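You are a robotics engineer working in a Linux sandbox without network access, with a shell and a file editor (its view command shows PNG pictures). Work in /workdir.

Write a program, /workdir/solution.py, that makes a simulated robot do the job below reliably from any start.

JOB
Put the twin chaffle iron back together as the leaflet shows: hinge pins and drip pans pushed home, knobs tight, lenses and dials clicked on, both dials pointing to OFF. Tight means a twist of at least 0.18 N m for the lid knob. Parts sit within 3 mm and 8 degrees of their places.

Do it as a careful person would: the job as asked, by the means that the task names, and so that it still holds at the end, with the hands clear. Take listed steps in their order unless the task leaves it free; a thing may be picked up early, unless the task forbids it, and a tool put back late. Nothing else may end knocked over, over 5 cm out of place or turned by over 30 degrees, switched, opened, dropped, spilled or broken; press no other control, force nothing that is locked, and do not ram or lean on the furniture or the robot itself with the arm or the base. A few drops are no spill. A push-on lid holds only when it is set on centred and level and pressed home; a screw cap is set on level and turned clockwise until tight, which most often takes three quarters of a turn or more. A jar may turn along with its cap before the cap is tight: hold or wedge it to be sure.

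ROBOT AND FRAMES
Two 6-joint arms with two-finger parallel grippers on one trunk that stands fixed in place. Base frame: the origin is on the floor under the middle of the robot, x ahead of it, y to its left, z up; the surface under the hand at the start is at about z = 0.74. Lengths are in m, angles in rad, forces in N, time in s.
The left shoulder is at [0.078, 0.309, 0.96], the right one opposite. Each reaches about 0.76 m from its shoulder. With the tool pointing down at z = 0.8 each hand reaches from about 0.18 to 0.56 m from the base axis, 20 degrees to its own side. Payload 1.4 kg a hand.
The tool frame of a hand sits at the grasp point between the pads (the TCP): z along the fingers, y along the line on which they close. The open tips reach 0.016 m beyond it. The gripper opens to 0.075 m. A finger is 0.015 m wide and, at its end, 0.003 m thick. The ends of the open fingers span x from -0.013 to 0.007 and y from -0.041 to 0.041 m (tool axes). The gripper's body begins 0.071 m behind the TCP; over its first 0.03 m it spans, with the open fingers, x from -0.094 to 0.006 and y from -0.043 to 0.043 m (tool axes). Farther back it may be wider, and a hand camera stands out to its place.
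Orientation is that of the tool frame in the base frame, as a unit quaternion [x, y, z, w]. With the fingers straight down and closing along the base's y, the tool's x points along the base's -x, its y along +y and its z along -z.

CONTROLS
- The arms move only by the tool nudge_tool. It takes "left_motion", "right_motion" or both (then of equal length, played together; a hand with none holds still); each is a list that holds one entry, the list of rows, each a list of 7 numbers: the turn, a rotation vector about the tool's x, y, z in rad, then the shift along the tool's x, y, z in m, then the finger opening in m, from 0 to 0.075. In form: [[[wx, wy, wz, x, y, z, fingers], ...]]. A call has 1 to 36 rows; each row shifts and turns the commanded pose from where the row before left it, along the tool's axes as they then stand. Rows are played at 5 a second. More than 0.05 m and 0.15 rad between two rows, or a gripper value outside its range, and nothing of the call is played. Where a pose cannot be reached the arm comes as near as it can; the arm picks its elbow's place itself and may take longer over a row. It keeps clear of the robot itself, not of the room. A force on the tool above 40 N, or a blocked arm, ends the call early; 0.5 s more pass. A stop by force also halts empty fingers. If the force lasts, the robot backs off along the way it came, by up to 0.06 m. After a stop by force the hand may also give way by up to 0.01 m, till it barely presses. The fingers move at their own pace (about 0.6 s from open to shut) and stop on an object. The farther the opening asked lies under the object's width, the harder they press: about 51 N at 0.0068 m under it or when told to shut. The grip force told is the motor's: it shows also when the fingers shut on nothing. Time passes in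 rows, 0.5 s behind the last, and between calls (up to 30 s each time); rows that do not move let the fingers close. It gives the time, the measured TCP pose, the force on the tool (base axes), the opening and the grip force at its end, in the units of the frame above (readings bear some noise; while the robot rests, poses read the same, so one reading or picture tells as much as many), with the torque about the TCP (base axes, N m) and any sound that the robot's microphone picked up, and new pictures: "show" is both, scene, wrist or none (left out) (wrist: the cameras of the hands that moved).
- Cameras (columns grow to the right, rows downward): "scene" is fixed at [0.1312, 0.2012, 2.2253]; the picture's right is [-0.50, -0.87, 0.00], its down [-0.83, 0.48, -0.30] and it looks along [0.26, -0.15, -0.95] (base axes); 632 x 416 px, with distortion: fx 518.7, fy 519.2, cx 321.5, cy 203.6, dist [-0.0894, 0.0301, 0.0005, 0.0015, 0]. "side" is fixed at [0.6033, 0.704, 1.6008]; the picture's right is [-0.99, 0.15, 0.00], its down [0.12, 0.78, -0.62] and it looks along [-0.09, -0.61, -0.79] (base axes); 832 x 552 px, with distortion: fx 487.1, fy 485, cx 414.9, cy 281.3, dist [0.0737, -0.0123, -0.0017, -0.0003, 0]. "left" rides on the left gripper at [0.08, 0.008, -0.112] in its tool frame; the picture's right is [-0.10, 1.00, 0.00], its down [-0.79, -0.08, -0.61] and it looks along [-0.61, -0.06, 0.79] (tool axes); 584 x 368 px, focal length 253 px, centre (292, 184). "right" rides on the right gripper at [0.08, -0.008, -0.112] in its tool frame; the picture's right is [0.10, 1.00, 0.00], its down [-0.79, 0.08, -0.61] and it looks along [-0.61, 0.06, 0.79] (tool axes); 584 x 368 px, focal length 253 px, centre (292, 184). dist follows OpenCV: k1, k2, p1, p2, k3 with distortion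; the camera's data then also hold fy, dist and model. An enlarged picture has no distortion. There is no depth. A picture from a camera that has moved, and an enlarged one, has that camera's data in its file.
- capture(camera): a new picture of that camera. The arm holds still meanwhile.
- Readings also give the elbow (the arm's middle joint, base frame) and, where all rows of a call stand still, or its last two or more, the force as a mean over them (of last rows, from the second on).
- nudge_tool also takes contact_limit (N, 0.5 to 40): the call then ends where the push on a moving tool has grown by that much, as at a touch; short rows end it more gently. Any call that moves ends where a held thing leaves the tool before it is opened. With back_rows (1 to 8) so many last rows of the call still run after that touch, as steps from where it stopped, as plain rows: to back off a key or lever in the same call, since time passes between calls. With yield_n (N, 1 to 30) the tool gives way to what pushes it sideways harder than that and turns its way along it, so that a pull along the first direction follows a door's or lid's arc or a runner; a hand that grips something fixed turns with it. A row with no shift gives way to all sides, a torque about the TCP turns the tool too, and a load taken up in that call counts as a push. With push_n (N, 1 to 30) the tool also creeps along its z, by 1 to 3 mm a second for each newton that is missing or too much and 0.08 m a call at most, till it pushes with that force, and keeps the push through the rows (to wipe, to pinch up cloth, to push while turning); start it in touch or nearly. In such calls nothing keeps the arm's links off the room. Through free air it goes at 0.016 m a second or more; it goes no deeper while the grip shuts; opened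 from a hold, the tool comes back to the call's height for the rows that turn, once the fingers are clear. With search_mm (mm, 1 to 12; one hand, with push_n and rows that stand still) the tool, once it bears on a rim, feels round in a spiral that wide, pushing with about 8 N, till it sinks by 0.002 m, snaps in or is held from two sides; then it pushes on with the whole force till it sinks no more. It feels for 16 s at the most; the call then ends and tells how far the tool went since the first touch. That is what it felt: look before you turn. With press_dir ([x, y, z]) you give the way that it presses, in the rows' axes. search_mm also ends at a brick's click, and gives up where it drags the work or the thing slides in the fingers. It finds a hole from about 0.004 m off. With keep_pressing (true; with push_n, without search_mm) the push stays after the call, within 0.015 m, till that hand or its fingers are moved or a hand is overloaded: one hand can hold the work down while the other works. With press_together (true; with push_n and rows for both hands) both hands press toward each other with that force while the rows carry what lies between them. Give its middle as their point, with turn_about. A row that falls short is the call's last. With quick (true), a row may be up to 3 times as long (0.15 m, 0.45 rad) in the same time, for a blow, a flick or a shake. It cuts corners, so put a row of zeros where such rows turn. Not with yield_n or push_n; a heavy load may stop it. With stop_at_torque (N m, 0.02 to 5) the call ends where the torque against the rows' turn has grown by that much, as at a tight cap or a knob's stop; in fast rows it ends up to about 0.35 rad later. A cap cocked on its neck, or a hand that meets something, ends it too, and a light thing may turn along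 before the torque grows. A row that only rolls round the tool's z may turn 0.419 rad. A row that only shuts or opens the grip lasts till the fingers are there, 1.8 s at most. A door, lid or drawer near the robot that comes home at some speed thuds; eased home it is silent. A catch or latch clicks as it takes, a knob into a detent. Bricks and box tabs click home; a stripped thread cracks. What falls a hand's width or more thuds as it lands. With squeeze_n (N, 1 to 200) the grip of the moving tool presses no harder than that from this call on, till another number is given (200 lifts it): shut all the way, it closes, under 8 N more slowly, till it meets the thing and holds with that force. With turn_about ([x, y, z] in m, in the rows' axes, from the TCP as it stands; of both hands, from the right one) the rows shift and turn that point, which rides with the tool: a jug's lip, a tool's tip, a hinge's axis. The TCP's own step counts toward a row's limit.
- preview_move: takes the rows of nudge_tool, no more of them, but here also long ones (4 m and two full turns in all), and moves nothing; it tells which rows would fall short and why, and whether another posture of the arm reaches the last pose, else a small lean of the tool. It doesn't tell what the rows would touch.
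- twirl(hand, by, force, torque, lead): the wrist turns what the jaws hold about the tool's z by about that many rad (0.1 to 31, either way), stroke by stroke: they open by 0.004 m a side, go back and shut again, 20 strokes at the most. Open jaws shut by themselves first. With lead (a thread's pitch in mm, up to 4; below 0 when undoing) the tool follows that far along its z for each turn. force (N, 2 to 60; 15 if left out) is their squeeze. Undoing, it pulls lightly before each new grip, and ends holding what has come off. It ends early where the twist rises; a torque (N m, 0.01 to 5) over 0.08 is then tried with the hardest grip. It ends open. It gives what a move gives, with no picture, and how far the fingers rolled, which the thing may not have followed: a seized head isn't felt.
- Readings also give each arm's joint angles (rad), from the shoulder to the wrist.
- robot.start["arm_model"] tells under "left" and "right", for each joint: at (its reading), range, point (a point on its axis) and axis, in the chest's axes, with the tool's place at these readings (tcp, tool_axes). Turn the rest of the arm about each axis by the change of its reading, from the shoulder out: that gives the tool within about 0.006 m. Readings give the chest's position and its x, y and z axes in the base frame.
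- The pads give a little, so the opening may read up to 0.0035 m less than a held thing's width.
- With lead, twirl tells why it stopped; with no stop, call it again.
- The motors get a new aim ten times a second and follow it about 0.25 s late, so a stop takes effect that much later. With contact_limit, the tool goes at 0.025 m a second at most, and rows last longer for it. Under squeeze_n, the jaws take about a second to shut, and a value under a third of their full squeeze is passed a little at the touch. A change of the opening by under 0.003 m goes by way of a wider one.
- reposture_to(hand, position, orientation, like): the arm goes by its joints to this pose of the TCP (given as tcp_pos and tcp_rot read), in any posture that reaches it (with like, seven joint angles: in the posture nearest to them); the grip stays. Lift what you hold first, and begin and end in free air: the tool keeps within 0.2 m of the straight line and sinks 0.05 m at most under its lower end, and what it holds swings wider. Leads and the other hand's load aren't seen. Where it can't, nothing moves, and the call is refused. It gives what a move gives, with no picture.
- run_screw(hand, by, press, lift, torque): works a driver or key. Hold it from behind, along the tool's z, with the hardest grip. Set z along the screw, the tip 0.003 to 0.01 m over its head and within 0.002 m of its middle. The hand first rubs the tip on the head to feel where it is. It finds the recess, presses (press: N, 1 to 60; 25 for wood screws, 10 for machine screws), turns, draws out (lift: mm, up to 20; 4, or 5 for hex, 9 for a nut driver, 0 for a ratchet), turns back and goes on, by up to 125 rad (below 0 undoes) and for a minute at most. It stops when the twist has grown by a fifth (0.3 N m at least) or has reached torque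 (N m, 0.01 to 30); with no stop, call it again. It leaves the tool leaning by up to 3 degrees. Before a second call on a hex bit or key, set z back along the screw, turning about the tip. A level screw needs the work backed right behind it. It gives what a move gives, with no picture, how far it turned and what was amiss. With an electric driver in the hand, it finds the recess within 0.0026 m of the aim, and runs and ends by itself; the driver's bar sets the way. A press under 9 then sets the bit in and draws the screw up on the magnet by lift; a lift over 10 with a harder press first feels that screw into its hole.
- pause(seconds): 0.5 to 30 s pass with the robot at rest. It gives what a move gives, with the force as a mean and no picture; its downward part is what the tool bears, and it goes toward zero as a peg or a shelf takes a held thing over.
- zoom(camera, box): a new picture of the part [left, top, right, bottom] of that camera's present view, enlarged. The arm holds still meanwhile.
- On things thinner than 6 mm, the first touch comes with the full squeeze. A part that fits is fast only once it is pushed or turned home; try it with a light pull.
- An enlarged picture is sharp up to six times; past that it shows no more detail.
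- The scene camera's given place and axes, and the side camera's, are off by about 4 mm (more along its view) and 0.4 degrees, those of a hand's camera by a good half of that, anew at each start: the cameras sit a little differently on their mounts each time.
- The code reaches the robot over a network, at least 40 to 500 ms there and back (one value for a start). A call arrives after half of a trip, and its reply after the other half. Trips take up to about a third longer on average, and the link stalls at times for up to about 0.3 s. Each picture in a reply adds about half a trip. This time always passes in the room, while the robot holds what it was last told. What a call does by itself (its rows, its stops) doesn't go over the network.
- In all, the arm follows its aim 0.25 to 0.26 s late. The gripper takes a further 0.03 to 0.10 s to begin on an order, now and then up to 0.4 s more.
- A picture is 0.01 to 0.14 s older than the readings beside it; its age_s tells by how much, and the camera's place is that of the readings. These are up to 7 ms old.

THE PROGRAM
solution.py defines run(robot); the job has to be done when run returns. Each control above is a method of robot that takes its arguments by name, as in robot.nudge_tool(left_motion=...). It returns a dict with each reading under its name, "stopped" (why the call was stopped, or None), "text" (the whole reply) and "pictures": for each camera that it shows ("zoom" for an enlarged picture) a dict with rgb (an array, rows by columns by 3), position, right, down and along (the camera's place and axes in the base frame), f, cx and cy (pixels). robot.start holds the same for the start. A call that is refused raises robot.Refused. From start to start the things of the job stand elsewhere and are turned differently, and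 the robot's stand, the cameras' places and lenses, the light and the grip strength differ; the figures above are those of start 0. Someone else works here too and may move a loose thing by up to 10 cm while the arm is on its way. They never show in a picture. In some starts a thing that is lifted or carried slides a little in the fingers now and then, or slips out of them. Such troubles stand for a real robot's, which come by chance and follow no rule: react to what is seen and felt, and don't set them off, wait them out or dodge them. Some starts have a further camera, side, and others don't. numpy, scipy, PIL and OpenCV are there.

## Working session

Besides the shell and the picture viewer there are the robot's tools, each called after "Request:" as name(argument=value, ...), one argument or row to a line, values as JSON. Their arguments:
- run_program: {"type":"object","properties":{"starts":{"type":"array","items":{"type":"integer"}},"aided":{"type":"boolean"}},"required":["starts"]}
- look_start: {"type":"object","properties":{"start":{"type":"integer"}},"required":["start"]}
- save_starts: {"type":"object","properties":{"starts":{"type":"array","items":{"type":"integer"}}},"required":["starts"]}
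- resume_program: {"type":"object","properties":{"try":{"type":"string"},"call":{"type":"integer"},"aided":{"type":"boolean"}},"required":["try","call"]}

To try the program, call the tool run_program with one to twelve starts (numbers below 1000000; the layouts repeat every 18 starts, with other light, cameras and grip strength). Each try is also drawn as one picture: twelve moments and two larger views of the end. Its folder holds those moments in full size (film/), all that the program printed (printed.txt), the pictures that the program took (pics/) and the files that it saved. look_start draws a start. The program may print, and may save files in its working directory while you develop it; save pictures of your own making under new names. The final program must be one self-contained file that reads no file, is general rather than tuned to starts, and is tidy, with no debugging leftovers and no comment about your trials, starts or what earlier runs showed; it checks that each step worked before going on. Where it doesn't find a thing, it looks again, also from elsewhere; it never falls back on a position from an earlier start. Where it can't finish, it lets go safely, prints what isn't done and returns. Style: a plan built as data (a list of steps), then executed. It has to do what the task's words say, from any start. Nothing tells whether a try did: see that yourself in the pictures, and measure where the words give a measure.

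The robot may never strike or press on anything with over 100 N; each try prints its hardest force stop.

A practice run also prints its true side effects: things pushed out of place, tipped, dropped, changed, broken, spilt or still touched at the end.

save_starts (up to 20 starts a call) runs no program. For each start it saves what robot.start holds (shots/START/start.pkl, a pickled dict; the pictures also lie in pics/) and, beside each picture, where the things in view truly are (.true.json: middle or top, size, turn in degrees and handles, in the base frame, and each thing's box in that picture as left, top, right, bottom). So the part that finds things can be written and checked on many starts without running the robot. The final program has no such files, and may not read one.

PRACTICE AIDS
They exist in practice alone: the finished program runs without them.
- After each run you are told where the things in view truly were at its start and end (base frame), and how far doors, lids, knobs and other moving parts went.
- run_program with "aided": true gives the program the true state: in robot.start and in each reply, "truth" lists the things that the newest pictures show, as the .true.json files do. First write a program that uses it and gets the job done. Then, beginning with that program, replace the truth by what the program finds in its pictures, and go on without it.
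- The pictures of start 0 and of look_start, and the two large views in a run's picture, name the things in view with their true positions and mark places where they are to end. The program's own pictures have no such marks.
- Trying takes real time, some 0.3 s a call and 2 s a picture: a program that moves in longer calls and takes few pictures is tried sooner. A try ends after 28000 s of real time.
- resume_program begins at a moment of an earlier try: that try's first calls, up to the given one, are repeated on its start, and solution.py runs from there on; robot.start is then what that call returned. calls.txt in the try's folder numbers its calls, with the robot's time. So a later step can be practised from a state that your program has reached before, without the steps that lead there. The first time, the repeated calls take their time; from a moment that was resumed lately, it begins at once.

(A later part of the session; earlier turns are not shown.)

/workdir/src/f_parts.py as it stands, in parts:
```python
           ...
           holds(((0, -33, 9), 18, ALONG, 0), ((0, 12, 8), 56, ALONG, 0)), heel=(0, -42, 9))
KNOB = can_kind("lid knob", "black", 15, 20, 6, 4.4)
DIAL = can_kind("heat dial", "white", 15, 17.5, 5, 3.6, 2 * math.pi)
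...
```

```bash
cd /workdir; for s in 36 37 38 39 40 41 42 43 44; do echo "== $s"; grep -E "SETBACK|FAULT|LOST|DROPPED|TRACED|GAVEUP|END|leant|short|drag " runs/040_start$s/log.txt | cut -c1-220; grep "TRUTH " runs/040_start$s/log.txt | tail -1 | sed 's/heating //g; s/ plate//g; s/hinge //g; s/drip //g; s/lid knob/knob/; s/heat //; s/lamp //'; done
```

```text
== 36
  drag 42.9 54.0 [   0.2 -140.1    0. ]
  short [  3.7 -20.2  -0. ] 2.0
  short [ 3. -7. -0.] 2.69
  drag 4.2 20.0 [-90.9  41.6   0. ]
  short [0.1 0.6 0. ] -2.49
  FAULT teal lid (left) aside t=1358 call=631
  FAULT yellow lid (right) aside t=1614 call=739
END t=2299 cpu=197 mem=242
  TRUTH [0.534, -0.149] ring(-75,14,38|-55,0) lower(75,-3,52|0,0) upper(75,26,80|0,0) teal lid(-74,27,77|1,0) pin(-83,89,71|0,63) pan(73,-87,20|0,0) ring(72,15,38|112,0) lower(-72,-5,52|0,0) upper(-75,24,80|0,0) yellow lid(74,29,77|1,0) pin(83,91,71|-180,9) pan(-75,-88,20|0,0) knob(75,16,103|156,0) dial(121,-81,43|-2,0) lens(29,-82,41|-116,0)
== 37
  FAULT teal lid (left) aside t=686 call=338
  FAULT yellow lid (right) aside t=831 call=424
   REACH ["right hand out of reach, approached as far as the arm can: row 1 (row 1: the arm can't take that pose from this posture; short by 0.0 m and 0.052 rad)"]
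   REACH ["right hand out of reach, approached as far as the arm can: row 1 (row 1: the arm can't take that pose from this posture; short by 0.0 m and 0.052 rad)"]
   REACH ["right hand out of reach, approached as far as the arm can: row 1 (row 1: the arm can't take that pose from this posture; short by 0.0 m and 0.052 rad)"]
   REACH ["right hand out of reach, approached as far as the arm can: row 1 (row 1: the arm can't take that pose from this posture; short by 0.0 m and 0.052 rad)"]
   REACH ["right hand out of reach, approached as far as the arm can: row 1 (row 1: the arm can't take that pose from this posture; short by 0.0 m and 0.052 rad)"]
   REACH ["right hand out of reach, approached as far as the arm can: row 1 (row 1: the arm can't take that pose from this posture; short by 0.0 m and 0.052 rad)"]
   REACH ["right hand out of reach, approached as far as the arm can: row 1 (row 1: the arm can't take that pose from this posture; short by 0.0 m and 0.052 rad)"]
  FAULT teal lid (left) aside t=1138 call=573
  FAULT yellow lid (right) aside t=1408 call=696
END t=1928 cpu=160 mem=231
  TRUTH [0.596, -0.064] ring(74,16,38|-99,0) lower(-73,-3,52|1,0) upper(-74,25,80|0,0) teal lid(-73,27,77|1,0) pin(-83,89,71|0,63) pan(-72,-89,20|0,0) ring(-74,15,38|-145,0) lower(74,-3,52|1,0) upper(73,25,80|-1,0) yellow lid(74,28,77|1,0) pin(82,91,71|-180,63) pan(77,-87,20|0,0) knob(-74,15,103|169,0) dial(121,-80,43|3,0) lens(-26,-82,41|112,0)
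== 38
  FAULT teal lid (left) aside t=1139 call=498
  FAULT yellow lid (right) aside t=1394 call=600
  SETBACK fit the heat dial (left) the heat dial is not where it was t=1539 call=680
  TRACED heat dial rel [-241.  -54.    9.] tilt 0 yaw 7 t=1608 cpu=171
END t=2112 cpu=208 mem=264
  TRUTH [0.523, -0.08] ring(73,15,38|-98,0) lower(74,-3,52|1,0) upper(75,24,80|-0,0) teal lid(-74,27,77|1,0) pin(-83,89,71|-0,9) pan(75,-88,20|-0,0) ring(-75,14,38|-94,0) lower(-74,-5,52|1,0) upper(-73,23,80|-0,0) yellow lid(75,29,77|-0,0) pin(83,89,71|179,9) pan(-73,-88,20|-0,0) knob(75,14,103|151,0) dial(120,-82,43|-3,0) lens(28,-82,41|-102,0)
== 39
  SETBACK fit the upper plate (left) the upper plate is not where it was t=390 call=177
  TRACED upper plate rel [-138.  513.   24.] tilt 0 yaw 13 t=441 cpu=104
  FAULT upper plate (left) aside t=518 call=234
  FAULT hinge pin (right) aside t=1153 call=570
  FAULT teal lid (left) aside t=1366 call=665
  FAULT yellow lid (right) aside t=1724 call=848
END t=2189 cpu=229 mem=264
  TRUTH [0.579, 0.024] ring(-75,14,38|103,0) lower(74,-5,52|0,0) upper(-75,23,80|-1,0) teal lid(-74,27,77|0,0) pin(-83,90,71|0,9) pan(-74,-89,20|0,0) ring(73,14,38|42,0) lower(-74,-6,52|0,0) upper(73,26,80|-1,0) yellow lid(74,28,77|0,0) pin(82,91,71|-180,63) pan(74,-88,20|0,0) knob(-75,13,103|-114,0) dial(-120,-82,43|-2,0) lens(28,-83,41|19,0)
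== 40
  drag 42.4 54.0 [-40.9  39.8   0. ]
  SETBACK bring the base within reach the right arm was stopped: stopped in row 12 (right hand): the held thing left the tool; the commanded pose is now the measured one t=308 call=136
  drag 43.9 54.0 [-40.  20.   0.]
  short [-16.5   7.9  -0. ] 2.19
  SETBACK bring the base within reach the right arm was stopped: stopped in row 8 (right hand): the arm was blocked; the commanded pose is now the measured one t=378 call=176
  FAULT teal lid (left) aside t=1404 call=668
  FAULT yellow lid (right) aside t=1673 call=789
END t=2246 cpu=196 mem=238
  TRUTH [0.544, -0.04] ring(73,14,38|22,0) lower(-74,-5,52|-0,0) upper(75,26,80|1,0) teal lid(-75,27,77|1,0) pin(83,90,71|-179,9) pan(-72,-89,20|1,0) ring(-75,14,38|-51,0) lower(75,-3,52|1,0) upper(-74,22,80|-0,0) yellow lid(73,28,77|1,0) pin(-83,89,71|1,63) pan(74,-88,20|1,0) knob(-74,12,103|-144,0) dial(120,-82,43|-0,0) lens(-28,-83,41|142,0)
== 41
  drag 42.8 54.0 [ -39.7 -120.1    0. ]
  short [  3.8 -16.9   0. ] -1.21
  SETBACK bring the base within reach the right arm was stopped: stopped in row 6 (right hand): the arm was blocked; the commanded pose is now the measured one t=312 call=157
  drag 42.9 54.0 [ 40. -20.   0.]
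  SETBACK bring the base within reach the right arm was stopped: stopped in row 4 (right hand): the force on the tool passed its limit at 40 N (the readings are from after the stop); the commanded pose is now the measure
  drag 42.8 54.0 [ 40. -20.   0.]
  short [19.6 -7.9 -0. ] 2.58
  SETBACK bring the base within reach the right arm was stopped: stopped in row 7 (right hand): the arm was blocked; the commanded pose is now the measured one t=475 call=259
  SETBACK fit the yellow lid (right) the yellow lid (right) does not go in t=989 call=538
  TRACED yellow lid rel [ -93. -257.   15.] tilt 0 yaw -116 t=1059 cpu=221
   REACH ["left hand out of reach, approached as far as the arm can: row 5 (row 5: the arm would meet the robot's body; short by 0.004 m and 0.0 rad)"]
   REACH ["left hand out of reach, approached as far as the arm can: row 3 (row 3: the arm would meet the robot's body; short by 0.004 m and 0.0 rad)"]
  SETBACK fit the hinge pin (left) the fingers did not close on the hinge pin t=1207 call=631
  FAULT hinge pin (left) aside t=1489 call=732
  FAULT teal lid (left) aside t=1561 call=756
  FAULT hinge pin (left) aside t=1589 call=781
  SETBACK fit the hinge pin (left) there is no way to bring the hinge pin (left) to its seat t=1589 call=781
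  FAULT hinge pin (left) aside t=1662 call=810
  drag 0.0 14.0 [-75.5  65.5   0. ]
  short [1.1 0.7 0. ] -2.85
  drag 4.7 14.0 [-75.4  65.7   0. ]
  short [-1.1  1.3  0. ] -0.63
  SETBACK fit the hinge pin (right) the hinge pin (right) does not go in t=2434 call=1212
  TRACED hinge pin rel [  39. -289.   12.] tilt 11 yaw 131 t=2508 cpu=470
  FAULT teal lid (left) aside t=2881 call=1428
  FAULT yellow lid (right) aside t=3120 call=1539
  drag 2.3 18.0 [-99.8  -6.4   0. ]
  short [-0.9 -0.3  0. ] -0.41
END t=3648 cpu=567 mem=268
  TRUTH [0.553, -0.128] ring(-74,13,38|2,0) lower(-74,-5,52|0,0) upper(75,25,80|1,0) teal lid(-74,26,77|0,0) pin(-84,89,71|0,9) pan(73,-88,20|0,0) lower(75,-4,52|0,0) upper(-74,22,80|0,0) yellow lid(74,28,77|0,0) pin(83,90,71|179,9) pan(-74,-88,20|0,0) knob(-73,12,103|172,0) dial(120,-82,43|-2,0) lens(28,-82,41|0,0) lid knob(75,15,103|101,0)
== 42
  SETBACK fit the lower plate (left) the lower plate is not where it was t=232 call=103
  TRACED lower plate rel [-202.  184.    8.] tilt 0 yaw -74 t=290 cpu=104
  SETBACK fit the lower plate (left) the fingers did not close on the lower plate t=353 call=151
  TRACED lower plate rel [-180.  172.    8.] tilt 0 yaw 12 t=412 cpu=175
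  SETBACK fit the lower plate (right) the fingers did not close on the lower plate t=509 call=224
  TRACED lower plate rel [-176.  174.    8.] tilt 0 yaw 26 t=569 cpu=278
  SETBACK fit the lower plate (right) the fingers did not close on the lower plate t=641 call=272
  TRACED lower plate rel [-171.  177.    8.] tilt 0 yaw 46 t=701 cpu=371
  SETBACK fit the lower plate (right) the lower plate (right) does not go in t=840 call=377
  TRACED lower plate rel [ -32. -248.    8.] tilt 0 yaw -40 t=912 cpu=481
  FAULT yellow lid (right) aside t=1440 call=684
  FAULT teal lid (left) aside t=1697 call=809
  SETBACK fit the lid knob (right) the right arm was stopped: stopped in row 12 (right hand): the held thing left the tool; the commanded pose is now the measured one t=1926 call=910
  FAULT yellow lid (right) aside t=2024 call=965
END t=2620 cpu=617 mem=267
  TRUTH [0.529, -0.057] ring(74,14,38|81,0) lower(74,-5,52|0,0) upper(-74,26,80|-1,0) teal lid(-74,29,77|0,0) pin(-83,89,71|0,63) pan(-74,-87,20|0,0) ring(-73,15,38|-131,0) lower(-74,-3,52|-1,0) upper(74,23,80|-1,0) yellow lid(74,27,77|1,0) pin(83,89,71|-180,63) pan(74,-89,20|0,0) knob(74,13,103|175,0) dial(120,-83,43|0,0) lens(-28,-82,41|54,0)
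== 43
  drag 42.8 54.0 [-60.3 -60.1   0. ]
  short [-2.3 -8.7  0. ] -1.04
  short [ 2.4 -3.3  0. ] -0.77
  drag 43.4 54.0 [-40.   0.   0.]
  short [-10.5   0.9   0. ] -1.36
  short [1.1 0.9 0. ] -1.28
  FAULT teal lid (left) aside t=1122 call=599
  FAULT yellow lid (right) aside t=1333 call=703
  drag 2.3 18.0 [-99.1  13.4   0. ]
  short [-0.7  0.8 -0. ] 0.42
  drag 2.6 18.0 [-98.6  16.8   0. ]
  short [-2.3  0.   0. ] -0.38
  SETBACK fit the drip pan (right) the drip pan (right) cannot be lined up t=1851 call=1005
  TRACED drip pan rel [-103.  226.   10.] tilt 0 yaw -120 t=1931 cpu=272
END t=2065 cpu=284 mem=264
  TRUTH [0.44, -0.176] ring(-74,15,38|15,0) lower(-73,-5,52|-0,0) upper(-74,25,80|1,0) teal lid(-74,28,77|1,0) pin(82,92,71|180,9) pan(74,-87,20|-0,0) ring(74,16,38|-108,0) lower(75,-2,52|-0,0) upper(74,27,80|-1,0) yellow lid(74,30,77|-0,0) pin(-83,90,71|1,9) pan(-73,-88,20|1,0) knob(73,17,103|-71,0) dial(121,-80,43|-0,0) lens(-27,-82,41|80,0)
== 44
  SETBACK fit the heating ring (left) the base is not where it was t=110 call=50
  TRACED heating ring rel [ -20. -282.    4.] tilt 0 yaw -168 t=181 cpu=90
  FAULT teal lid (left) aside t=1051 call=510
  FAULT yellow lid (right) aside t=1289 call=622
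END t=1776 cpu=236 mem=263
  TRUTH [0.448, -0.192] ring(74,14,38|-141,0) lower(74,-5,52|-0,0) upper(73,24,80|-1,0) teal lid(-74,28,77|-1,0) pin(83,90,71|180,45) pan(-76,-88,20|-0,0) ring(-73,14,38|-159,0) lower(-74,-4,52|1,0) upper(-74,25,80|-1,0) yellow lid(73,27,77|-0,0) pin(-83,91,71|-0,9) pan(73,-89,20|-0,0) knob(74,14,103|163,0) dial(119,-83,43|1,0) lens(27,-83,41|-81,0)
```

```bash
cd /workdir; sed -n '/STATE s3/,/STATE s4/p' runs/040_start41/log.txt | cut -c1-260; echo; sed -n '/STATE s3/,/STATE s4/p' runs/040_start40/log.txt | cut -c1-260
```

```text
STATE s3 call=96 t=199 cpu=22
  trouble [('drip pan', 6), ('hinge pin', 100)]
MOVE t=199 base ('right', 67.4, [0.574, -0.002], 'DRAG', 14, 'tilt', 35, ([0.53, -0.12], 0))
MOVE t=199 aside lower plate ('right', 8.7, [0.451, -0.23], 'grip', 31, 'tilt', 15, ([0.34, -0.22], 0))
  weight 1.22
MOVE t=240 aside drip pan ('right', 9.3, [0.605, -0.267], 'grip', 15, 'tilt', 40, ([0.58, -0.35], 0))
  weight 0.09
  survey base(574,-2) lid(605,519) lid(710,-397) plate(575,330) plate(336,-227) plate(409,-424) plate(400,477) pan(764,345) pan(578,-350) knob(396,14) knob(314,-308) dial(317,80) dial(382,131) lens(329,-42) lens(395,270) pin(718,47) pin(375,348)
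    look right located=False innov [0. 0. 0. 0. 0. 0.]
  drag 42.8 54.0 [ -39.7 -120.1    0. ]
  short [  3.8 -16.9   0. ] -1.21
    press r t=312 n=4 err [-3.2 12.   1.3  2.2  0.8  2. ] lag [0. 0. 0. 0. 0. 0.] F [-4. -2.  3.] w=43.0 stopped in row 6 (right hand): the arm was blocked; the commanded pose is now the measured one
  SETBACK bring the base within reach the right arm was stopped: stopped in row 6 (right hand): the arm was blocked; the commanded pose is now the measured one t=312 call=157
  survey base(532,-110) lid(605,519) lid(710,-397) plate(575,330) plate(336,-227) plate(409,-424) plate(400,477) pan(764,345) pan(578,-350) knob(396,14) knob(314,-308) dial(317,80) dial(382,131) lens(329,-42) lens(395,270) pin(721,48) pin(375,348)
  trouble [('drip pan', 6), ('lid knob', 2), ('hinge pin', 54)]
MOVE t=328 base ('right', 62.0, [0.532, -0.11], 'DRAG', 20, 'tilt', 65, ([0.57, -0.13], 0))
MOVE t=328 aside lid knob ('left', 8.3, [0.396, 0.014], 'grip', 390, 'tilt', 25, ([0.38, 0.03], 0))
  weight 0.07
  survey base(532,-110) lid(605,519) lid(710,-397) plate(575,330) plate(336,-227) plate(409,-424) plate(400,477) pan(764,345) pan(578,-350) knob(378,26) knob(314,-308) dial(317,80) dial(382,131) lens(329,-42) lens(395,270) pin(718,47) pin(375,348)
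    look right located=False innov [0. 0. 0. 0. 0. 0.]
    look right located=False innov [0. 0. 0. 0. 0. 0.]
  drag 42.9 54.0 [ 40. -20.   0.]
    press r t=415 n=9 err [-38.   19.7   1.2  -0.5   0.1   0.3] lag [0. 0. 0. 0. 0. 0.] F [-3. -1.  4.] w=42.3 stopped in row 4 (right hand): the force on the tool passed its limit at 40 N (the readings are from after the stop); the commanded pose is now the m
  SETBACK bring the base within reach the right arm was stopped: stopped in row 4 (right hand): the force on the tool passed its limit at 40 N (the readings are from after the stop); the commanded pose is now the measured one t=415 call=219
  survey base(533,-110) lid(605,519) lid(710,-397) plate(575,330) plate(336,-227) plate(409,-424) plate(400,477) pan(764,345) pan(578,-350) knob(378,26) knob(314,-308) dial(317,80) dial(382,131) lens(329,-42) lens(395,270) pin(721,48) pin(375,348)
  trouble [('drip pan', 6), ('hinge pin', 53)]
MOVE t=434 base ('right', 57.3, [0.533, -0.11], 'DRAG', 10, 'tilt', 15, ([0.57, -0.13], 0))
  survey base(533,-110) lid(605,519) lid(710,-397) plate(575,330) plate(336,-227) plate(409,-424) plate(400,477) pan(764,345) pan(578,-350) knob(378,26) knob(314,-308) dial(317,80) dial(382,131) lens(329,-42) lens(395,270) pin(721,48) pin(375,348)
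  drag 42.8 54.0 [ 40. -20.   0.]
  short [19.6 -7.9 -0. ] 2.58
    press r t=475 n=5 err [-6.   5.5  3.4  0.5  1.1  0.7] lag [0. 0. 0. 0. 0. 0.] F [5. 2. 1.] w=42.4 stopped in row 7 (right hand): the arm was blocked; the commanded pose is now the measured one
  SETBACK bring the base within reach the right arm was stopped: stopped in row 7 (right hand): the arm was blocked; the commanded pose is now the measured one t=475 call=259
  survey base(566,-124) lid(605,519) lid(710,-397) plate(575,330) plate(336,-227) plate(409,-424) plate(400,477) pan(764,345) pan(578,-350) knob(378,26) knob(314,-308) dial(317,80) dial(382,131) lens(329,-42) lens(395,270) pin(718,47) pin(375,348)
  trouble [('hinge pin', 1), ('drip pan', 6), ('hinge pin', 36)]
MOVE t=494 base None
STATE s4 call=276 t=494 cpu=85

STATE s3 call=88 t=194 cpu=21
  trouble [('lower plate', 1), ('hinge pin', 100), ('heat dial', 100)]
MOVE t=194 base ('right', 17.9, [0.582, -0.069], 'DRAG', 38, 'tilt', 50, ([0.54, -0.03], 0))
MOVE t=194 aside lid knob ('right', 8.3, [0.376, -0.015], 'grip', 451, 'tilt', 15, ([0.34, 0.0], 0))
  weight 0.29
  survey base(583,-68) lid(583,390) lid(600,-468) plate(510,208) plate(507,-273) plate(383,-450) plate(410,435) pan(661,167) pan(654,-281) knob(366,-164) knob(341,-0) dial(328,166) dial(312,-279) lens(366,-238) lens(296,-13) pin(699,331) pin(528,-369)
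    look right located=False innov [0. 0. 0. 0. 0. 0.]
    look right located=False innov [0. 0. 0. 0. 0. 0.]
  drag 42.4 54.0 [-40.9  39.8   0. ]
    press r t=308 n=11 err [-31.8  40.1  13.8   3.9   2.3   6.4] lag [0. 0. 0. 0. 0. 0.] F [0. 0. 0.] w=0.0 stopped in row 12 (right hand): the held thing left the tool; the commanded pose is now the measured one
  SETBACK bring the base within reach the right arm was stopped: stopped in row 12 (right hand): the held thing left the tool; the commanded pose is now the measured one t=308 call=136
  survey base(574,-58) lid(583,390) lid(600,-468) plate(510,208) plate(507,-273) plate(383,-450) plate(410,435) pan(661,167) pan(654,-281) knob(366,-164) knob(341,-0) dial(328,166) dial(312,-279) lens(366,-238) lens(296,-13) pin(699,331) pin(528,-369)
  trouble [('lower plate', 1), ('hinge pin', 100), ('heat dial', 6)]
MOVE t=327 base ('right', 12.3, [0.574, -0.058], 'DRAG', 37, 'tilt', 45, ([0.53, -0.04], 0))
  survey base(574,-58) lid(583,390) lid(600,-468) plate(510,208) plate(507,-273) plate(383,-450) plate(410,435) pan(661,167) pan(654,-281) knob(366,-164) knob(341,-0) dial(328,166) dial(312,-279) lens(366,-238) lens(296,-13) pin(699,331) pin(528,-369)
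    look right located=False innov [0. 0. 0. 0. 0. 0.]
    look right located=False innov [0. 0. 0. 0. 0. 0.]
  drag 43.9 54.0 [-40.  20.   0.]
  short [-16.5   7.9  -0. ] 2.19
    press r t=378 n=4 err [11.7 -3.5  5.5 -0.8 -2.8 -0.9] lag [0. 0. 0. 0. 0. 0.] F [-1. -2.  4.] w=41.2 stopped in row 8 (right hand): the arm was blocked; the commanded pose is now the measured one
  SETBACK bring the base within reach the right arm was stopped: stopped in row 8 (right hand): the arm was blocked; the commanded pose is now the measured one t=378 call=176
  survey base(547,-43) lid(583,390) lid(600,-468) plate(510,208) plate(507,-273) plate(383,-450) plate(410,435) pan(661,167) pan(654,-281) knob(366,-164) knob(341,-0) dial(328,166) dial(312,-279) lens(366,-238) lens(296,-13) pin(699,331) pin(528,-369)
  trouble []
MOVE t=396 base None
STATE s4 call=192 t=396 cpu=65
```

```bash
cd /workdir; sed -n '/STATE s4/,/STATE s6/p' runs/040_start42/log.txt | cut -c1-220
```

```text
STATE s4 call=97 t=199 cpu=31
MOVE t=199 lower plate (left) ('left', 3.3, [0.418, 0.178], 'grip', 13, 'tilt', 30, False)
 sight #19 lower plate seen=0.19 n=712 shows=None d [ 0.6  1.4 -0.4 -0.   0.1 -1.8] sd [0.3 0.1 0.2]
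  SETBACK fit the lower plate (left) the lower plate is not where it was t=232 call=103
  stray lower plate scene 0.9132893 [338.1 125.9 740. ]
 fall #20 lower plate merit=0.93 agreed=1 rel [-200.  181.   10.] tilt 173
    true lower waffle plate [-201.  186.    8.] tilt 0 yaw -74.0
    true lower waffle plate [ -94. -232.    8.] tilt 0 yaw -89.0
 fall #21 lower plate merit=1.35 agreed=2 rel [-202.  185.    7.] tilt 0
  tell lower plate 0.7 0.6
  TRACED lower plate rel [-202.  184.    8.] tilt 0 yaw -74 t=290 cpu=104
  survey base(520,-67) lid(510,376) lid(551,-502) plate(336,124) plate(445,-299) plate(325,373) plate(263,-520) pan(608,-371) pan(631,217) knob(285,-2) knob(210,-645) dial(347,-23) dial(227,-48) lens(296,-229) lens(220,2
  TRUTH-ODD lower waffle plate [0.328, 0.129, 0.748] yaw -74.0 tilt 0
MOVE t=324 lower plate (left) ('right', 3.5, [0.336, 0.124], 'grip', 14, 'tilt', 35, False)
  tell lower plate 0.61 0.48
  tell lower plate 0.61 0.51
  SETBACK fit the lower plate (left) the fingers did not close on the lower plate t=353 call=151
  stray lower plate scene 0.94666994 [336.4 127.  740. ]
 fall #24 lower plate merit=0.91 agreed=1 rel [-181.  170.   13.] tilt 172
    true lower waffle plate [-201.  186.    8.] tilt 0 yaw -74.0
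    true lower waffle plate [ -94. -232.    8.] tilt 0 yaw -89.0
 fall #25 lower plate merit=1.30 agreed=2 rel [-180.  172.    8.] tilt 0
  tell lower plate 0.73 0.64
  TRACED lower plate rel [-180.  172.    8.] tilt 0 yaw 12 t=412 cpu=175
  survey base(520,-67) lid(510,376) lid(551,-502) plate(336,124) plate(445,-299) plate(263,-520) plate(325,373) pan(608,-371) pan(631,217) knob(285,-2) knob(264,105) dial(347,-23) dial(227,-48) lens(296,-230) lens(220,25
  TRUTH-ODD lower waffle plate [0.328, 0.129, 0.748] yaw -74.0 tilt 0
MOVE t=443 lower plate (left) ('right', 4.4, [0.445, -0.299], 'grip', 13, 'tilt', 30, False)
  tell lower plate 0.6 0.58
  tell lower plate 0.54 0.59
  peck [ 0.  0. 10.] 0.0 found [0.5 0.5 8.1]
  peck [0.  0.  0.1] 0.0 found [0.3 0.6 0.5]
  weight 0.89
 seated #34 lower plate seen=0.72 n=582 shows=None d [-0.1 -0.5  0.3 -0.1  0.1  0.3] sd [0.2 0.  0.1]
  offset lower plate right [ 0.6 -0.3  0.5] 0.2 0.3 0.2
STATE s5 call=213 t=489 cpu=182
MOVE t=489 lower plate (right) ('right', 4.4, [0.336, 0.124], 'grip', 9, 'tilt', 10, False)
  tell lower plate 0.56 0.51
  tell lower plate 0.49 0.47
  SETBACK fit the lower plate (right) the fingers did not close on the lower plate t=509 call=224
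  stray lower plate scene 0.9255708 [337.8 127.5 740. ]
 fall #37 lower plate merit=1.27 agreed=1 rel [-175.  175.    6.] tilt 0
    true lower waffle plate [-201.  186.    8.] tilt 0 yaw -74.0
    true lower waffle plate [-3. 73. 52.] tilt 0 yaw -91.0
 fall #38 lower plate merit=1.26 agreed=2 rel [-176.  174.    8.] tilt 0
  tell lower plate 0.69 0.58
  TRACED lower plate rel [-176.  174.    8.] tilt 0 yaw 26 t=569 cpu=278
  survey base(520,-67) lid(510,376) lid(551,-502) plate(336,124) plate(263,-520) plate(325,373) pan(608,-371) pan(631,217) knob(285,-2) knob(264,104) dial(347,-23) dial(227,-48) lens(296,-229) lens(220,25) pin(533,223) p
  TRUTH-ODD lower waffle plate [0.328, 0.129, 0.748] yaw -74.0 tilt 0
MOVE t=611 lower plate (right) ('right', 4.8, [0.336, 0.124], 'grip', 14, 'tilt', 35, False)
  tell lower plate 0.6 0.54
  tell lower plate 0.58 0.49
  SETBACK fit the lower plate (right) the fingers did not close on the lower plate t=641 call=272
  stray lower plate scene 0.89028347 [337.6 127.8 740. ]
 fall #41 lower plate merit=1.29 agreed=1 rel [-177.  174.    6.] tilt 0
    true lower waffle plate [-201.  186.    8.] tilt 0 yaw -74.0
    true lower waffle plate [-3. 73. 52.] tilt 0 yaw -91.0
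 fall #42 lower plate merit=1.27 agreed=2 rel [-171.  177.   10.] tilt 0
  tell lower plate 0.73 0.63
  TRACED lower plate rel [-171.  177.    8.] tilt 0 yaw 46 t=701 cpu=371
  survey base(520,-67) lid(510,376) lid(551,-502) plate(336,124) plate(263,-520) plate(325,373) pan(608,-371) pan(631,217) knob(285,-2) knob(365,59) dial(347,-23) dial(227,-48) lens(296,-229) lens(220,25) pin(533,223) pi
MOVE t=737 lower plate (right) ('right', 4.9, [0.336, 0.124], 'grip', 7, 'tilt', 0, False)
  tell lower plate 0.6 0.57
  tell lower plate 0.55 0.67
  peck [0.  0.  3.2] 0.0 found [-0.1  0.9  4.5]
  peck [ 0.  -0.3 -2. ] 0.0 found [ 0.3 -1.5  3.9]
  peck [ 0.1 -0.7  2.9] 2 found [ 0.4 -0.6  3.9]
  peck [-0.   0.2  7.9] 0.0 found [-0.2 -0.2  5.6]
  peck [-0.   0.2 -2. ] 0.0 found [ 0.5 -1.4  3.7]
  peck [ 0.3 -0.7  2.7] 2 found [ 0.5 -0.8  3.6]
  peck [-0.2 -0.   7.7] 0.0 found [-0.5  1.3  7.2]
  peck [-0.2 -0.  -0.8] 0.0 found [ 1.  -0.9  3.9]
  peck [ 0.5 -0.8  2.9] 2 found [ 0.1 -0.7  3.4]
  peck [0.1 1.5 7.9] 0.0 found [ 1.6 -0.3  7.3]
  peck [ 0.1  1.5 -1. ] 0.0 found [0.4 0.5 3.3]
  peck [0.5 0.6 2.3] 2 found [0.1 0.8 3.5]
  peck [-1.7  0.6  7.3] 0.0 found [-2.1  1.5  5.8]
  peck [-1.7  0.6 -2. ] 0.0 found [-0.7 -1.2  3.4]
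  peck [-1.  -0.7  2.4] 2 found [-1.  -1.   3.7]
  peck [0.5 0.4 7.4] 0.0 found [ 0.4 -1.1  6.8]
  peck [ 0.5  0.4 -1.2] 0.0 found [ 0.6 -0.9  3.5]
  peck [ 0.9 -0.8  2.5] 2 found [ 0.2 -1.   3.3]
  peck [-0.9  2.7  7.5] 0.0 found [-1.1  1.2  4.8]
  peck [-0.9  2.7 -2. ] 0.0 found [-0.3  0.3  2.7]
  peck [-0.3  0.9  1.7] 2 found [-0.2  1.1  3.2]
  peck [-1.3  0.1  6.7] 0.0 found [-1.8  2.1  5.2]
  peck [-1.3  0.1 -2. ] 0.0 found [-1.2  0.2  3.1]
  peck [-1.  -0.7  2.1] 2 found [-1.2  0.3  3.2]
  peck [1.4 1.7 7.1] 0.0 found [0.2 1.1 5.2]
  peck [ 1.4  1.7 -2. ] 0.0 found [ 1.1 -0.9  3.1]
  peck [ 1.4 -0.1  2.1] 2 found [ 0.8 -0.6  3.1]
  peck [-2.   2.4  7.1] 0.0 found [-1.6  2.7  5.4]
  peck [-2.   2.4 -2. ] 0.0 found [-0.1 -0.5  3.3]
  peck [-1.   0.1  2.3] 2 found [-0.4 -0.3  3.5]
  peck [0.2 0.1 7.3] 0.0 found [-0.1  1.8  5.1]
  peck [ 0.2  0.1 -2. ] 0.0 found [ 0.9 -2.1  3.5]
  peck [ 0.9 -2.   2.5] 2 found [ 1.5 -1.4  3.7]
  peck [-0.1  4.1  7.5] 0.0 found [0.1 4.1 7. ]
  peck [-0.1  4.1 -1. ] 0.0 found [0.2 1.3 3.2]
  peck [0.4 1.7 2.2] 2 found [-0.6  1.1  3.5]
  peck [-2.6  0.8  7.2] 0.0 found [-1.5  1.4  5.1]
  peck [-2.6  0.8 -2. ] 0.0 found [-0.3 -1.   3.3]
  peck [-1.2 -1.1  2.3] 2 found [-0.7 -0.5  3.3]
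  SETBACK fit the lower plate (right) the lower plate (right) does not go in t=840 call=377
  weight 1.04
  stray lower plate scene 0.92937803 [ 496.4 -299.6  740. ]
 fall #59 lower plate merit=0.94 agreed=1 rel [ -37. -240.    6.] tilt 0
    true lower waffle plate [ -34. -247.    8.] tilt 0 yaw -40.0
    true lower waffle plate [-3. 73. 52.] tilt 0 yaw -91.0
 fall #60 lower plate merit=1.47 agreed=2 rel [ -32. -247.    7.] tilt 0
  tell lower plate 0.73 0.68
  TRACED lower plate rel [ -32. -248.    8.] tilt 0 yaw -40 t=912 cpu=481
  survey base(520,-67) lid(510,376) lid(551,-502) plate(499,-300) plate(263,-520) plate(325,373) pan(608,-371) pan(631,217) knob(285,-2) knob(365,59) dial(347,-23) dial(227,-48) lens(296,-229) lens(220,25) pin(533,223) p
MOVE t=951 lower plate (right) ('right', 2.8, [0.499, -0.3], 'grip', 14, 'tilt', 35, False)
  tell lower plate 0.61 0.59
  tell lower plate 0.56 0.56
  peck [ 0.  0. 10.] 0.0 found [ 0.2 -0.7  9.9]
  peck [0.  0.  1.9] 0.0 found [ 0.8 -0.3  1.9]
  weight 1.14
 seated #69 lower plate seen=0.68 n=606 shows=None d [ 0.3  0.8  0.1 -0.1  0.1  0. ] sd [0.2 0.  0.1]
  offset lower plate right [-0.8  0.   0.6] 0.3 0.0 0.2
STATE s6 call=447 t=993 cpu=490
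```

```bash
cd /workdir; ls runs/040_start42/o | head -40; cat dev/o.py; python3 dev/o.py 040_start42 19 21 25 38 42; grep -n "scene" runs/040_start42/calls.txt | sed -n 1,5p
```

```text
009.jpg
014.jpg
018.jpg
019.jpg
020.jpg
021.jpg
024.jpg
025.jpg
034.jpg
036.jpg
037.jpg
038.jpg
041.jpg
042.jpg
059.jpg
060.jpg
069.jpg
078.jpg
087.jpg
096.jpg
105.jpg
114.jpg
116.jpg
118.jpg
119.jpg
120.jpg
127.jpg
129.jpg
131.jpg
135.jpg
137.jpg
139.jpg
141.jpg
143.jpg
145.jpg
154.jpg
156.jpg
158.jpg
160.jpg
162.jpg
import sys,cv2,numpy as np,glob
d=sorted(glob.glob('/workdir/runs/'+sys.argv[1]+'*'))[0]; ims=[]
half='z' in sys.argv[2:]
for n in sys.argv[2:]:
    if n=='z': continue
    i=cv2.imread(f'{d}/o/{int(n):03d}.jpg'); i=i[:,i.shape[1]//2:].copy() if half else i
    cv2.putText(i,n,(5,20),0,0.6,(0,255,255),1); ims.append(i)
if half:
    if len(ims)%2: ims.append(ims[0]*0)
    ims=[np.hstack(ims[k:k+2]) for k in range(0,len(ims),2)]
cv2.imwrite('/tmp/a.png',np.vstack(ims))
```

View /tmp/a.png

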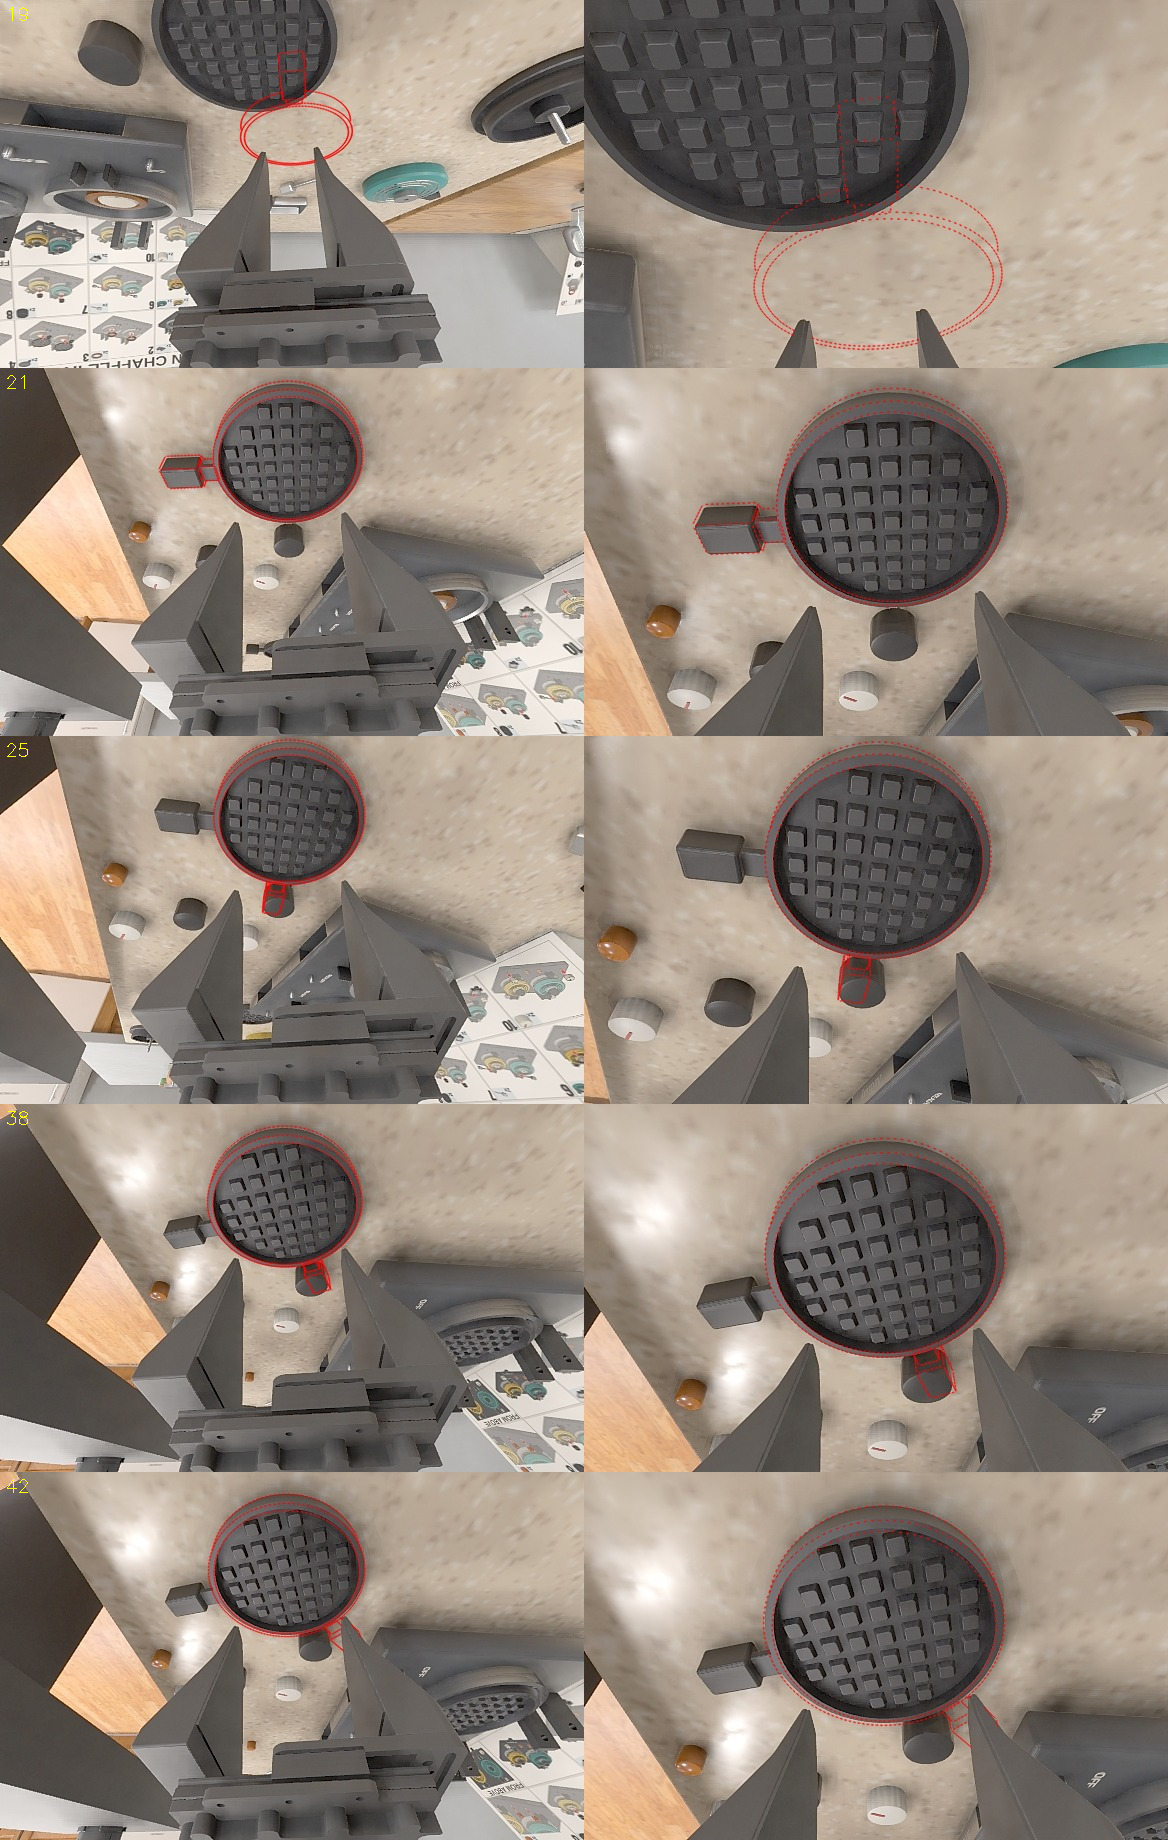

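```bash
cd /workdir; cat dev/sh0.py dev/q1.py; ls runs/040_start42/pics | sed -n 1,30p; sed -n '104,135p' runs/040_start42/calls.txt | cut -c1-150; cat src/c_fit.py
```

```text
import sys,glob,os
os.environ['OMP_NUM_THREADS']='1'; os.environ['OPENBLAS_NUM_THREADS']='1'
exec(compile(''.join(open(f).read() for f in sorted(glob.glob('/workdir/src/[a-y]_*.py'))),'/workdir/solution.py','exec'))
import pickle,time
from PIL import Image
np.set_printoptions(precision=3,suppress=True,linewidth=170)
exec(open('/workdir/dev/tools.py').read())
from sh0 import *
import sh0, builtins
sh0.note=lambda *a:None
def load(run,k):
    d={k:v for k,v in vars(sh0).items() if isinstance(v,Kind) or (isinstance(v,type))}
    d.update({f'step{i}':s for i,s in enumerate(PLAN)}); d['robot']=None
    class U(pickle.Unpickler):
        def persistent_load(self,k): return d[k]
    job,_=U(open(f'/workdir/runs/{run}/s{k}.pkl','rb')).load()
    job.world.map=U(open(f'/workdir/runs/{run}/map.pkl','rb')).load()
    return job
if __name__=='__main__':
    J=load('031_start4',16); P=J.planner; st=PLAN[14]; print(st)
    for h in J.hands:
        g=st.kind.grips; tools=J.world.base.pose@st.seat@g.poses
        room=h.calibration.room(tools); c=P.best_seat_costs(h,st,J.world.solids())
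        i=np.argsort(c)[:8]; print(h.name,i,c[i],room[i], J.world.gaps(tools[i],hand_balls(0.036),J.world.solids())*1e3)
000_left.json
000_left.png
000_right.json
000_right.png
000_scene.json
000_scene.png
000_side.json
000_side.png
003_scene.json
003_scene.png
004_zoom.json
004_zoom.png
005_zoom.json
005_zoom.png
006_zoom.json
006_zoom.png
007_zoom.json
007_zoom.png
008_zoom.json
008_zoom.png
009_zoom.json
009_zoom.png
010_zoom.json
010_zoom.png
011_zoom.json
011_zoom.png
012_zoom.json
012_zoom.png
013_zoom.json
013_zoom.png
104 233.8 s nudge_tool
105 236.5 s nudge_tool
106 244.4 s nudge_tool
107 247.4 s nudge_tool
108 247.5 s zoom
109 247.6 s zoom
110 247.7 s capture
111 247.9 s zoom
112 248.0 s zoom
113 248.1 s zoom
114 248.2 s zoom
115 248.3 s zoom
116 248.5 s zoom
117 248.6 s zoom
118 248.7 s zoom
119 248.8 s zoom
120 249.0 s zoom
121 279.1 s capture
122 287.2 s nudge_tool
123 290.0 s nudge_tool
124 290.1 s capture
125 290.3 s zoom
126 321.5 s nudge_tool
127 324.3 s nudge_tool
128 324.3 s capture
129 324.5 s zoom
130 324.6 s zoom
131 324.7 s zoom
132 324.8 s zoom
133 324.9 s zoom
134 325.0 s zoom
135 325.1 s zoom

# ---------------------------------------------------------------- pictures and edge fitting

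class View:
    """A picture without distortion, the pose of its camera (axes: right, down, along), and the robot's solids before it."""

    def __init__(self, picture, pose=None, hiding=()):
        self.hiding = hiding
        self.rgb = np.ascontiguousarray(picture["rgb"], np.uint8)
        self.focal = float(picture["f"])
        self.centre = np.array([picture["cx"], picture["cy"]], float) - 0.5
        self.size = np.array(self.rgb.shape[1::-1])
        self.pose = given_pose(picture) if pose is None else pose

    def project(self, points):
        local = apply(inverse(self.pose), points)
        depth = np.maximum(local[..., 2], 1e-3)
        return local[..., :2] / depth[..., None] * self.focal + self.centre, depth

    def motion(self, points):
        """Pixels per metre for small moves of the points."""
        pixels, depth = self.project(points)
        axes = self.pose[:3, :3].T
        slope = (pixels - self.centre) / self.focal
        return (axes[:2] - slope[..., None] * axes[2]) * (self.focal / depth)[..., None, None]

    def rays(self, pixels):
        slope = (np.asarray(pixels, float) - self.centre) / self.focal
        return np.concatenate([slope, np.ones(slope.shape[:-1] + (1,))], -1) @ self.pose[:3, :3].T

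    def on_plane(self, pixels, height):
        rays = self.rays(pixels)
        return self.pose[:3, 3] + rays * (height - self.pose[2, 3]) / np.minimum(rays[..., 2:], -1e-6)

    def inside(self, pixels, border=0):
        return np.all((pixels >= border) & (pixels <= self.size - 1 - border), -1)

    def covered(self, solids, margin=0):
        """A mask of the pixels that these shapes, each with its pose, cover."""
        mask = np.zeros(self.size[::-1], np.uint8)
        for shape, pose in solids:
            for corners in shape.corners:
                pixels, depth = self.project(apply(pose, corners))
                if depth.max() > 0.01:
                    hull = cv2.convexHull(np.clip(pixels, -2e4, 2e4).astype(np.int32))
                    cv2.fillConvexPoly(mask, hull, 255)
        return cv2.dilate(mask, np.ones((2 * margin + 1,) * 2, np.uint8))


def given_pose(picture):
    axes = np.column_stack([picture[k] for k in ("right", "down", "along")]).astype(float)
    left, _, right = np.linalg.svd(axes)
    pose = shift(np.asarray(picture["position"], float))
    pose[:3, :3] = left @ right
    return pose


def tone(rgb):
    """Channels in which a step between two dark surfaces counts about as much as between bright ones."""
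    root = np.sqrt(rgb.astype(np.float32) + 4)
    return cv2.transform(root, np.array([[0.33, 0.34, 0.33], [0.5, 0, -0.5], [-0.35, 0.7, -0.35]], np.float32))


@dataclass
class Fit:
    """A fitted pose, its covariance, the share of the expected edges that was seen, and their number."""
    pose: np.ndarray
    cover: np.ndarray
    seen: float
    count: int


class EdgeSet:
    """The edges of a shape that one view should show at a pose."""
    HALF_STEP = 0.35

    def __init__(self, view, shape, pose, others):
        eye = view.pose[:3, 3]
        points, tangents, self.weight = shape.edges(apply(inverse(pose), eye))
        self.local = points
        points, tangents = apply(pose, points), tangents @ pose[:3, :3].T
        pixels, depth = view.project(points)
        keep, line = view.inside(pixels, 3) & (depth > 0.02), unit(pose[:3, 3] - eye)
        for solid, place in [(shape, pose), *view.hiding, *others]:
            toward = place[:3, 3] - eye
            if toward @ toward - (toward @ line) ** 2 < (solid.span + shape.span) ** 2:
                back = inverse(place)
                keep[keep] = ~solid.hides(apply(back, points[keep]), apply(back, eye))
        motion = view.motion(points)
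        along = np.einsum("nij,nj->ni", motion, tangents)
        length = np.linalg.norm(along, axis=1) * depth / view.focal
        keep &= length > 0.2
        along = unit(along[keep])
        self.view, self.local, self.pixels, self.depth = view, self.local[keep], pixels[keep], depth[keep]
        self.weight = self.weight[keep] * np.minimum(length[keep], 1)
        self.along, self.normal = along, along[:, ::-1] * (1, -1)
        self.slope = motion[keep] @ lever(points[keep] - pose[:3, 3])

    def scorer(self, blur, reach):
        """A function that rates twists by how well the edges then lie on steps in the picture."""
        low = np.maximum(self.pixels.min(0) - reach - 4 * blur, 0).astype(int)
        high = np.minimum(self.pixels.max(0) + reach + 4 * blur + 1, self.view.size).astype(int)
        scale = min(1.0, 1.2 / blur)
        crop = tone(self.view.rgb[low[1]:high[1], low[0]:high[0]])
        size = np.maximum(np.round((high - low) * scale).astype(int), 2)
        crop = cv2.GaussianBlur(cv2.resize(crop, tuple(size), interpolation=cv2.INTER_AREA), (0, 0), 0.9)
        du, dv = cv2.Sobel(crop, -1, 1, 0, scale=0.3), cv2.Sobel(crop, -1, 0, 1, scale=0.3)
        tensor = np.dstack([(du * du).sum(2), 2 * (du * dv).sum(2), (dv * dv).sum(2)])
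        pick = slice(None, None, max(1, len(self.pixels) // 160))
        scale = size / (high - low)
        start = ((self.pixels[pick] - low + 0.5) * scale - 0.5).astype(np.float32)
        slope = (self.slope[pick] * scale[:, None]).astype(np.float32)
        nx, ny = self.normal[pick].T
        form = np.stack([nx * nx - ny * ny, 2 * nx * ny, ny * ny - nx * nx], -1).astype(np.float32)
        weight = self.weight[pick] * len(self.pixels) / len(start)

        def rate(twists):
            at = start + (twists.astype(np.float32) @ slope.reshape(-1, 6).T).reshape(len(twists), -1, 2)
            power = np.einsum("snk,nk->sn", cv2.remap(tensor, at, None, cv2.INTER_LINEAR), form)
            step = np.sqrt(np.maximum(power, 0))
            return (step / (step + 2 * self.HALF_STEP)) @ weight
        return rate

    def steps(self, reach):
        """Offsets (pixels along the normals) and strengths of the steps near each edge point."""
        stride = max(0.75, self.view.focal / self.depth.mean() * 0.1 * MM)
        offsets = np.arange(-math.ceil(reach / stride) - 3, math.ceil(reach / stride) + 4) * stride
        line_up = self.pixels[:, None] + offsets[:, None] * self.normal[:, None]
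        profile = 0
        for aside in (-2, -1, 0, 1, 2):
            at = (line_up + aside * stride * self.along[:, None]).astype(np.float32)
            sample = cv2.remap(self.view.rgb, at, None, cv2.INTER_LINEAR, borderMode=cv2.BORDER_REPLICATE)
            profile = profile + 0.2 * sample.astype(np.float32)
        toned = tone(profile)
        step = np.linalg.norm(toned[:, 3:-1] + toned[:, 4:] - toned[:, 1:-3] - toned[:, :-4], axis=2) / 2
        sharp = np.linalg.norm(2 * (profile[:, 3:-1] - profile[:, 1:-3]) + profile[:, 4:] - profile[:, :-4], axis=2)
        before, here, after = sharp[:, :-2], sharp[:, 1:-1], sharp[:, 2:]
        peak = (here > before) & (here >= after)
        fine = 0.5 * (before - after) / np.minimum(before - 2 * here + after, -1e-6)
        step = step[:, 1:-1]
        return offsets[3:-3] + np.where(peak, fine, 0) * stride, peak * step ** 2 / (step ** 2 + self.HALF_STEP ** 2)


def search_pose(sets, cover):
    """The twist within the prior that lays the edges best on the pictures, found by sampling."""
    random = np.random.default_rng(0)
    values, vectors = np.linalg.eigh(cover)
    root = vectors * np.sqrt(np.maximum(values, 0))
    total = sum(s.weight.sum() for s in sets)
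    reaches = [np.sqrt((np.einsum("nij,jk->nik", s.slope, root) ** 2).sum((1, 2))).mean() for s in sets]
    best, width = np.zeros((1, 6)), 1.2
    for share in (0.25, 0.12, 0.06):
        raters = [s.scorer(max(1.0, r * share), 3 * r) for s, r in zip(sets, reaches)]
        for _ in range(2):
            draws = np.vstack([best, best[random.integers(len(best), size=300)] + width * random.normal(size=(300, 6))])
            score = sum(rate(draws @ root.T) for rate in raters) / total - 0.002 * (draws ** 2).sum(1)
            best, width = draws[np.argsort(-score)[:12]], width * 0.55
    return root @ best[0]


def fit_pose(views, shape, prior, cover, others=()):
    """Fits a shape's pose to its edges in the views, from a prior pose with this twist covariance.

    The shape's size is a little unsure, the more so the less of it shows, so a part of what looks like a move
    along the view is not believed.
    """
    def edge_sets():
        sets = [EdgeSet(view, shape, pose, others) for view in views]
        return [s for s in sets if len(s.pixels) >= 4]

    pose = prior
    sets = edge_sets()
    showing = np.vstack([s.local for s in sets] or [shape.hull])
    extent = np.clip(2.0 * showing.std(0).max(), 0.4 * shape.radius, shape.radius)
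    sizing = np.r_[apply(prior, showing.mean(0)) - views[0].pose[:3, 3], 0, 0, 0] * 0.2 * MM * shape.radius / extent ** 2
    believed, cover = cover, cover + np.outer(sizing, sizing)
    known = np.linalg.inv(cover)
    if sets:
        pose = twisted(pose, search_pose(sets, cover))
        sets = edge_sets()
    info, seen, count = known, 0.0, 0
    for gates in ((0.9, 0.7, 0.5), (0.45, 0.3, 0.25, 0.25)):
        if not sets:
            break
        offset, twist, found = twist_between(prior, pose), np.zeros(6), []
        for s in sets:
            per_mm = np.maximum(s.view.focal / s.depth * MM, 2.4)[:, None]
            found.append((np.einsum("ni,nij->nj", s.normal, s.slope), per_mm, *s.steps(2.5 * gates[0] * per_mm.mean())))
        for gate in gates:
            info, pull, hit = known.copy(), -known @ offset, 0.0
            for s, (slope, per_mm, offsets, strength) in zip(sets, found):
                trust = strength * np.exp(-0.5 * ((offsets - (slope @ twist)[:, None]) / (gate * per_mm)) ** 2)
                rows, choice = np.arange(len(trust)), trust.argmax(1)
                weight = s.weight * trust[rows, choice]
                hit += weight.sum()
                weight = weight / (0.3 * per_mm[:, 0]) ** 2
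                info += slope.T @ (slope * weight[:, None])
                pull += slope.T @ (weight * offsets[rows, choice])
            twist = np.linalg.solve(info, pull)
        pose = twisted(pose, twist)
        seen, count = hit / sum(s.weight.sum() for s in sets), sum(len(s.pixels) for s in sets)
        if gates[-1] > 0.25:
            sets = edge_sets()
    return Fit(twisted(prior, believed @ known @ twist_between(prior, pose)), np.linalg.inv(info), seen, count)
```

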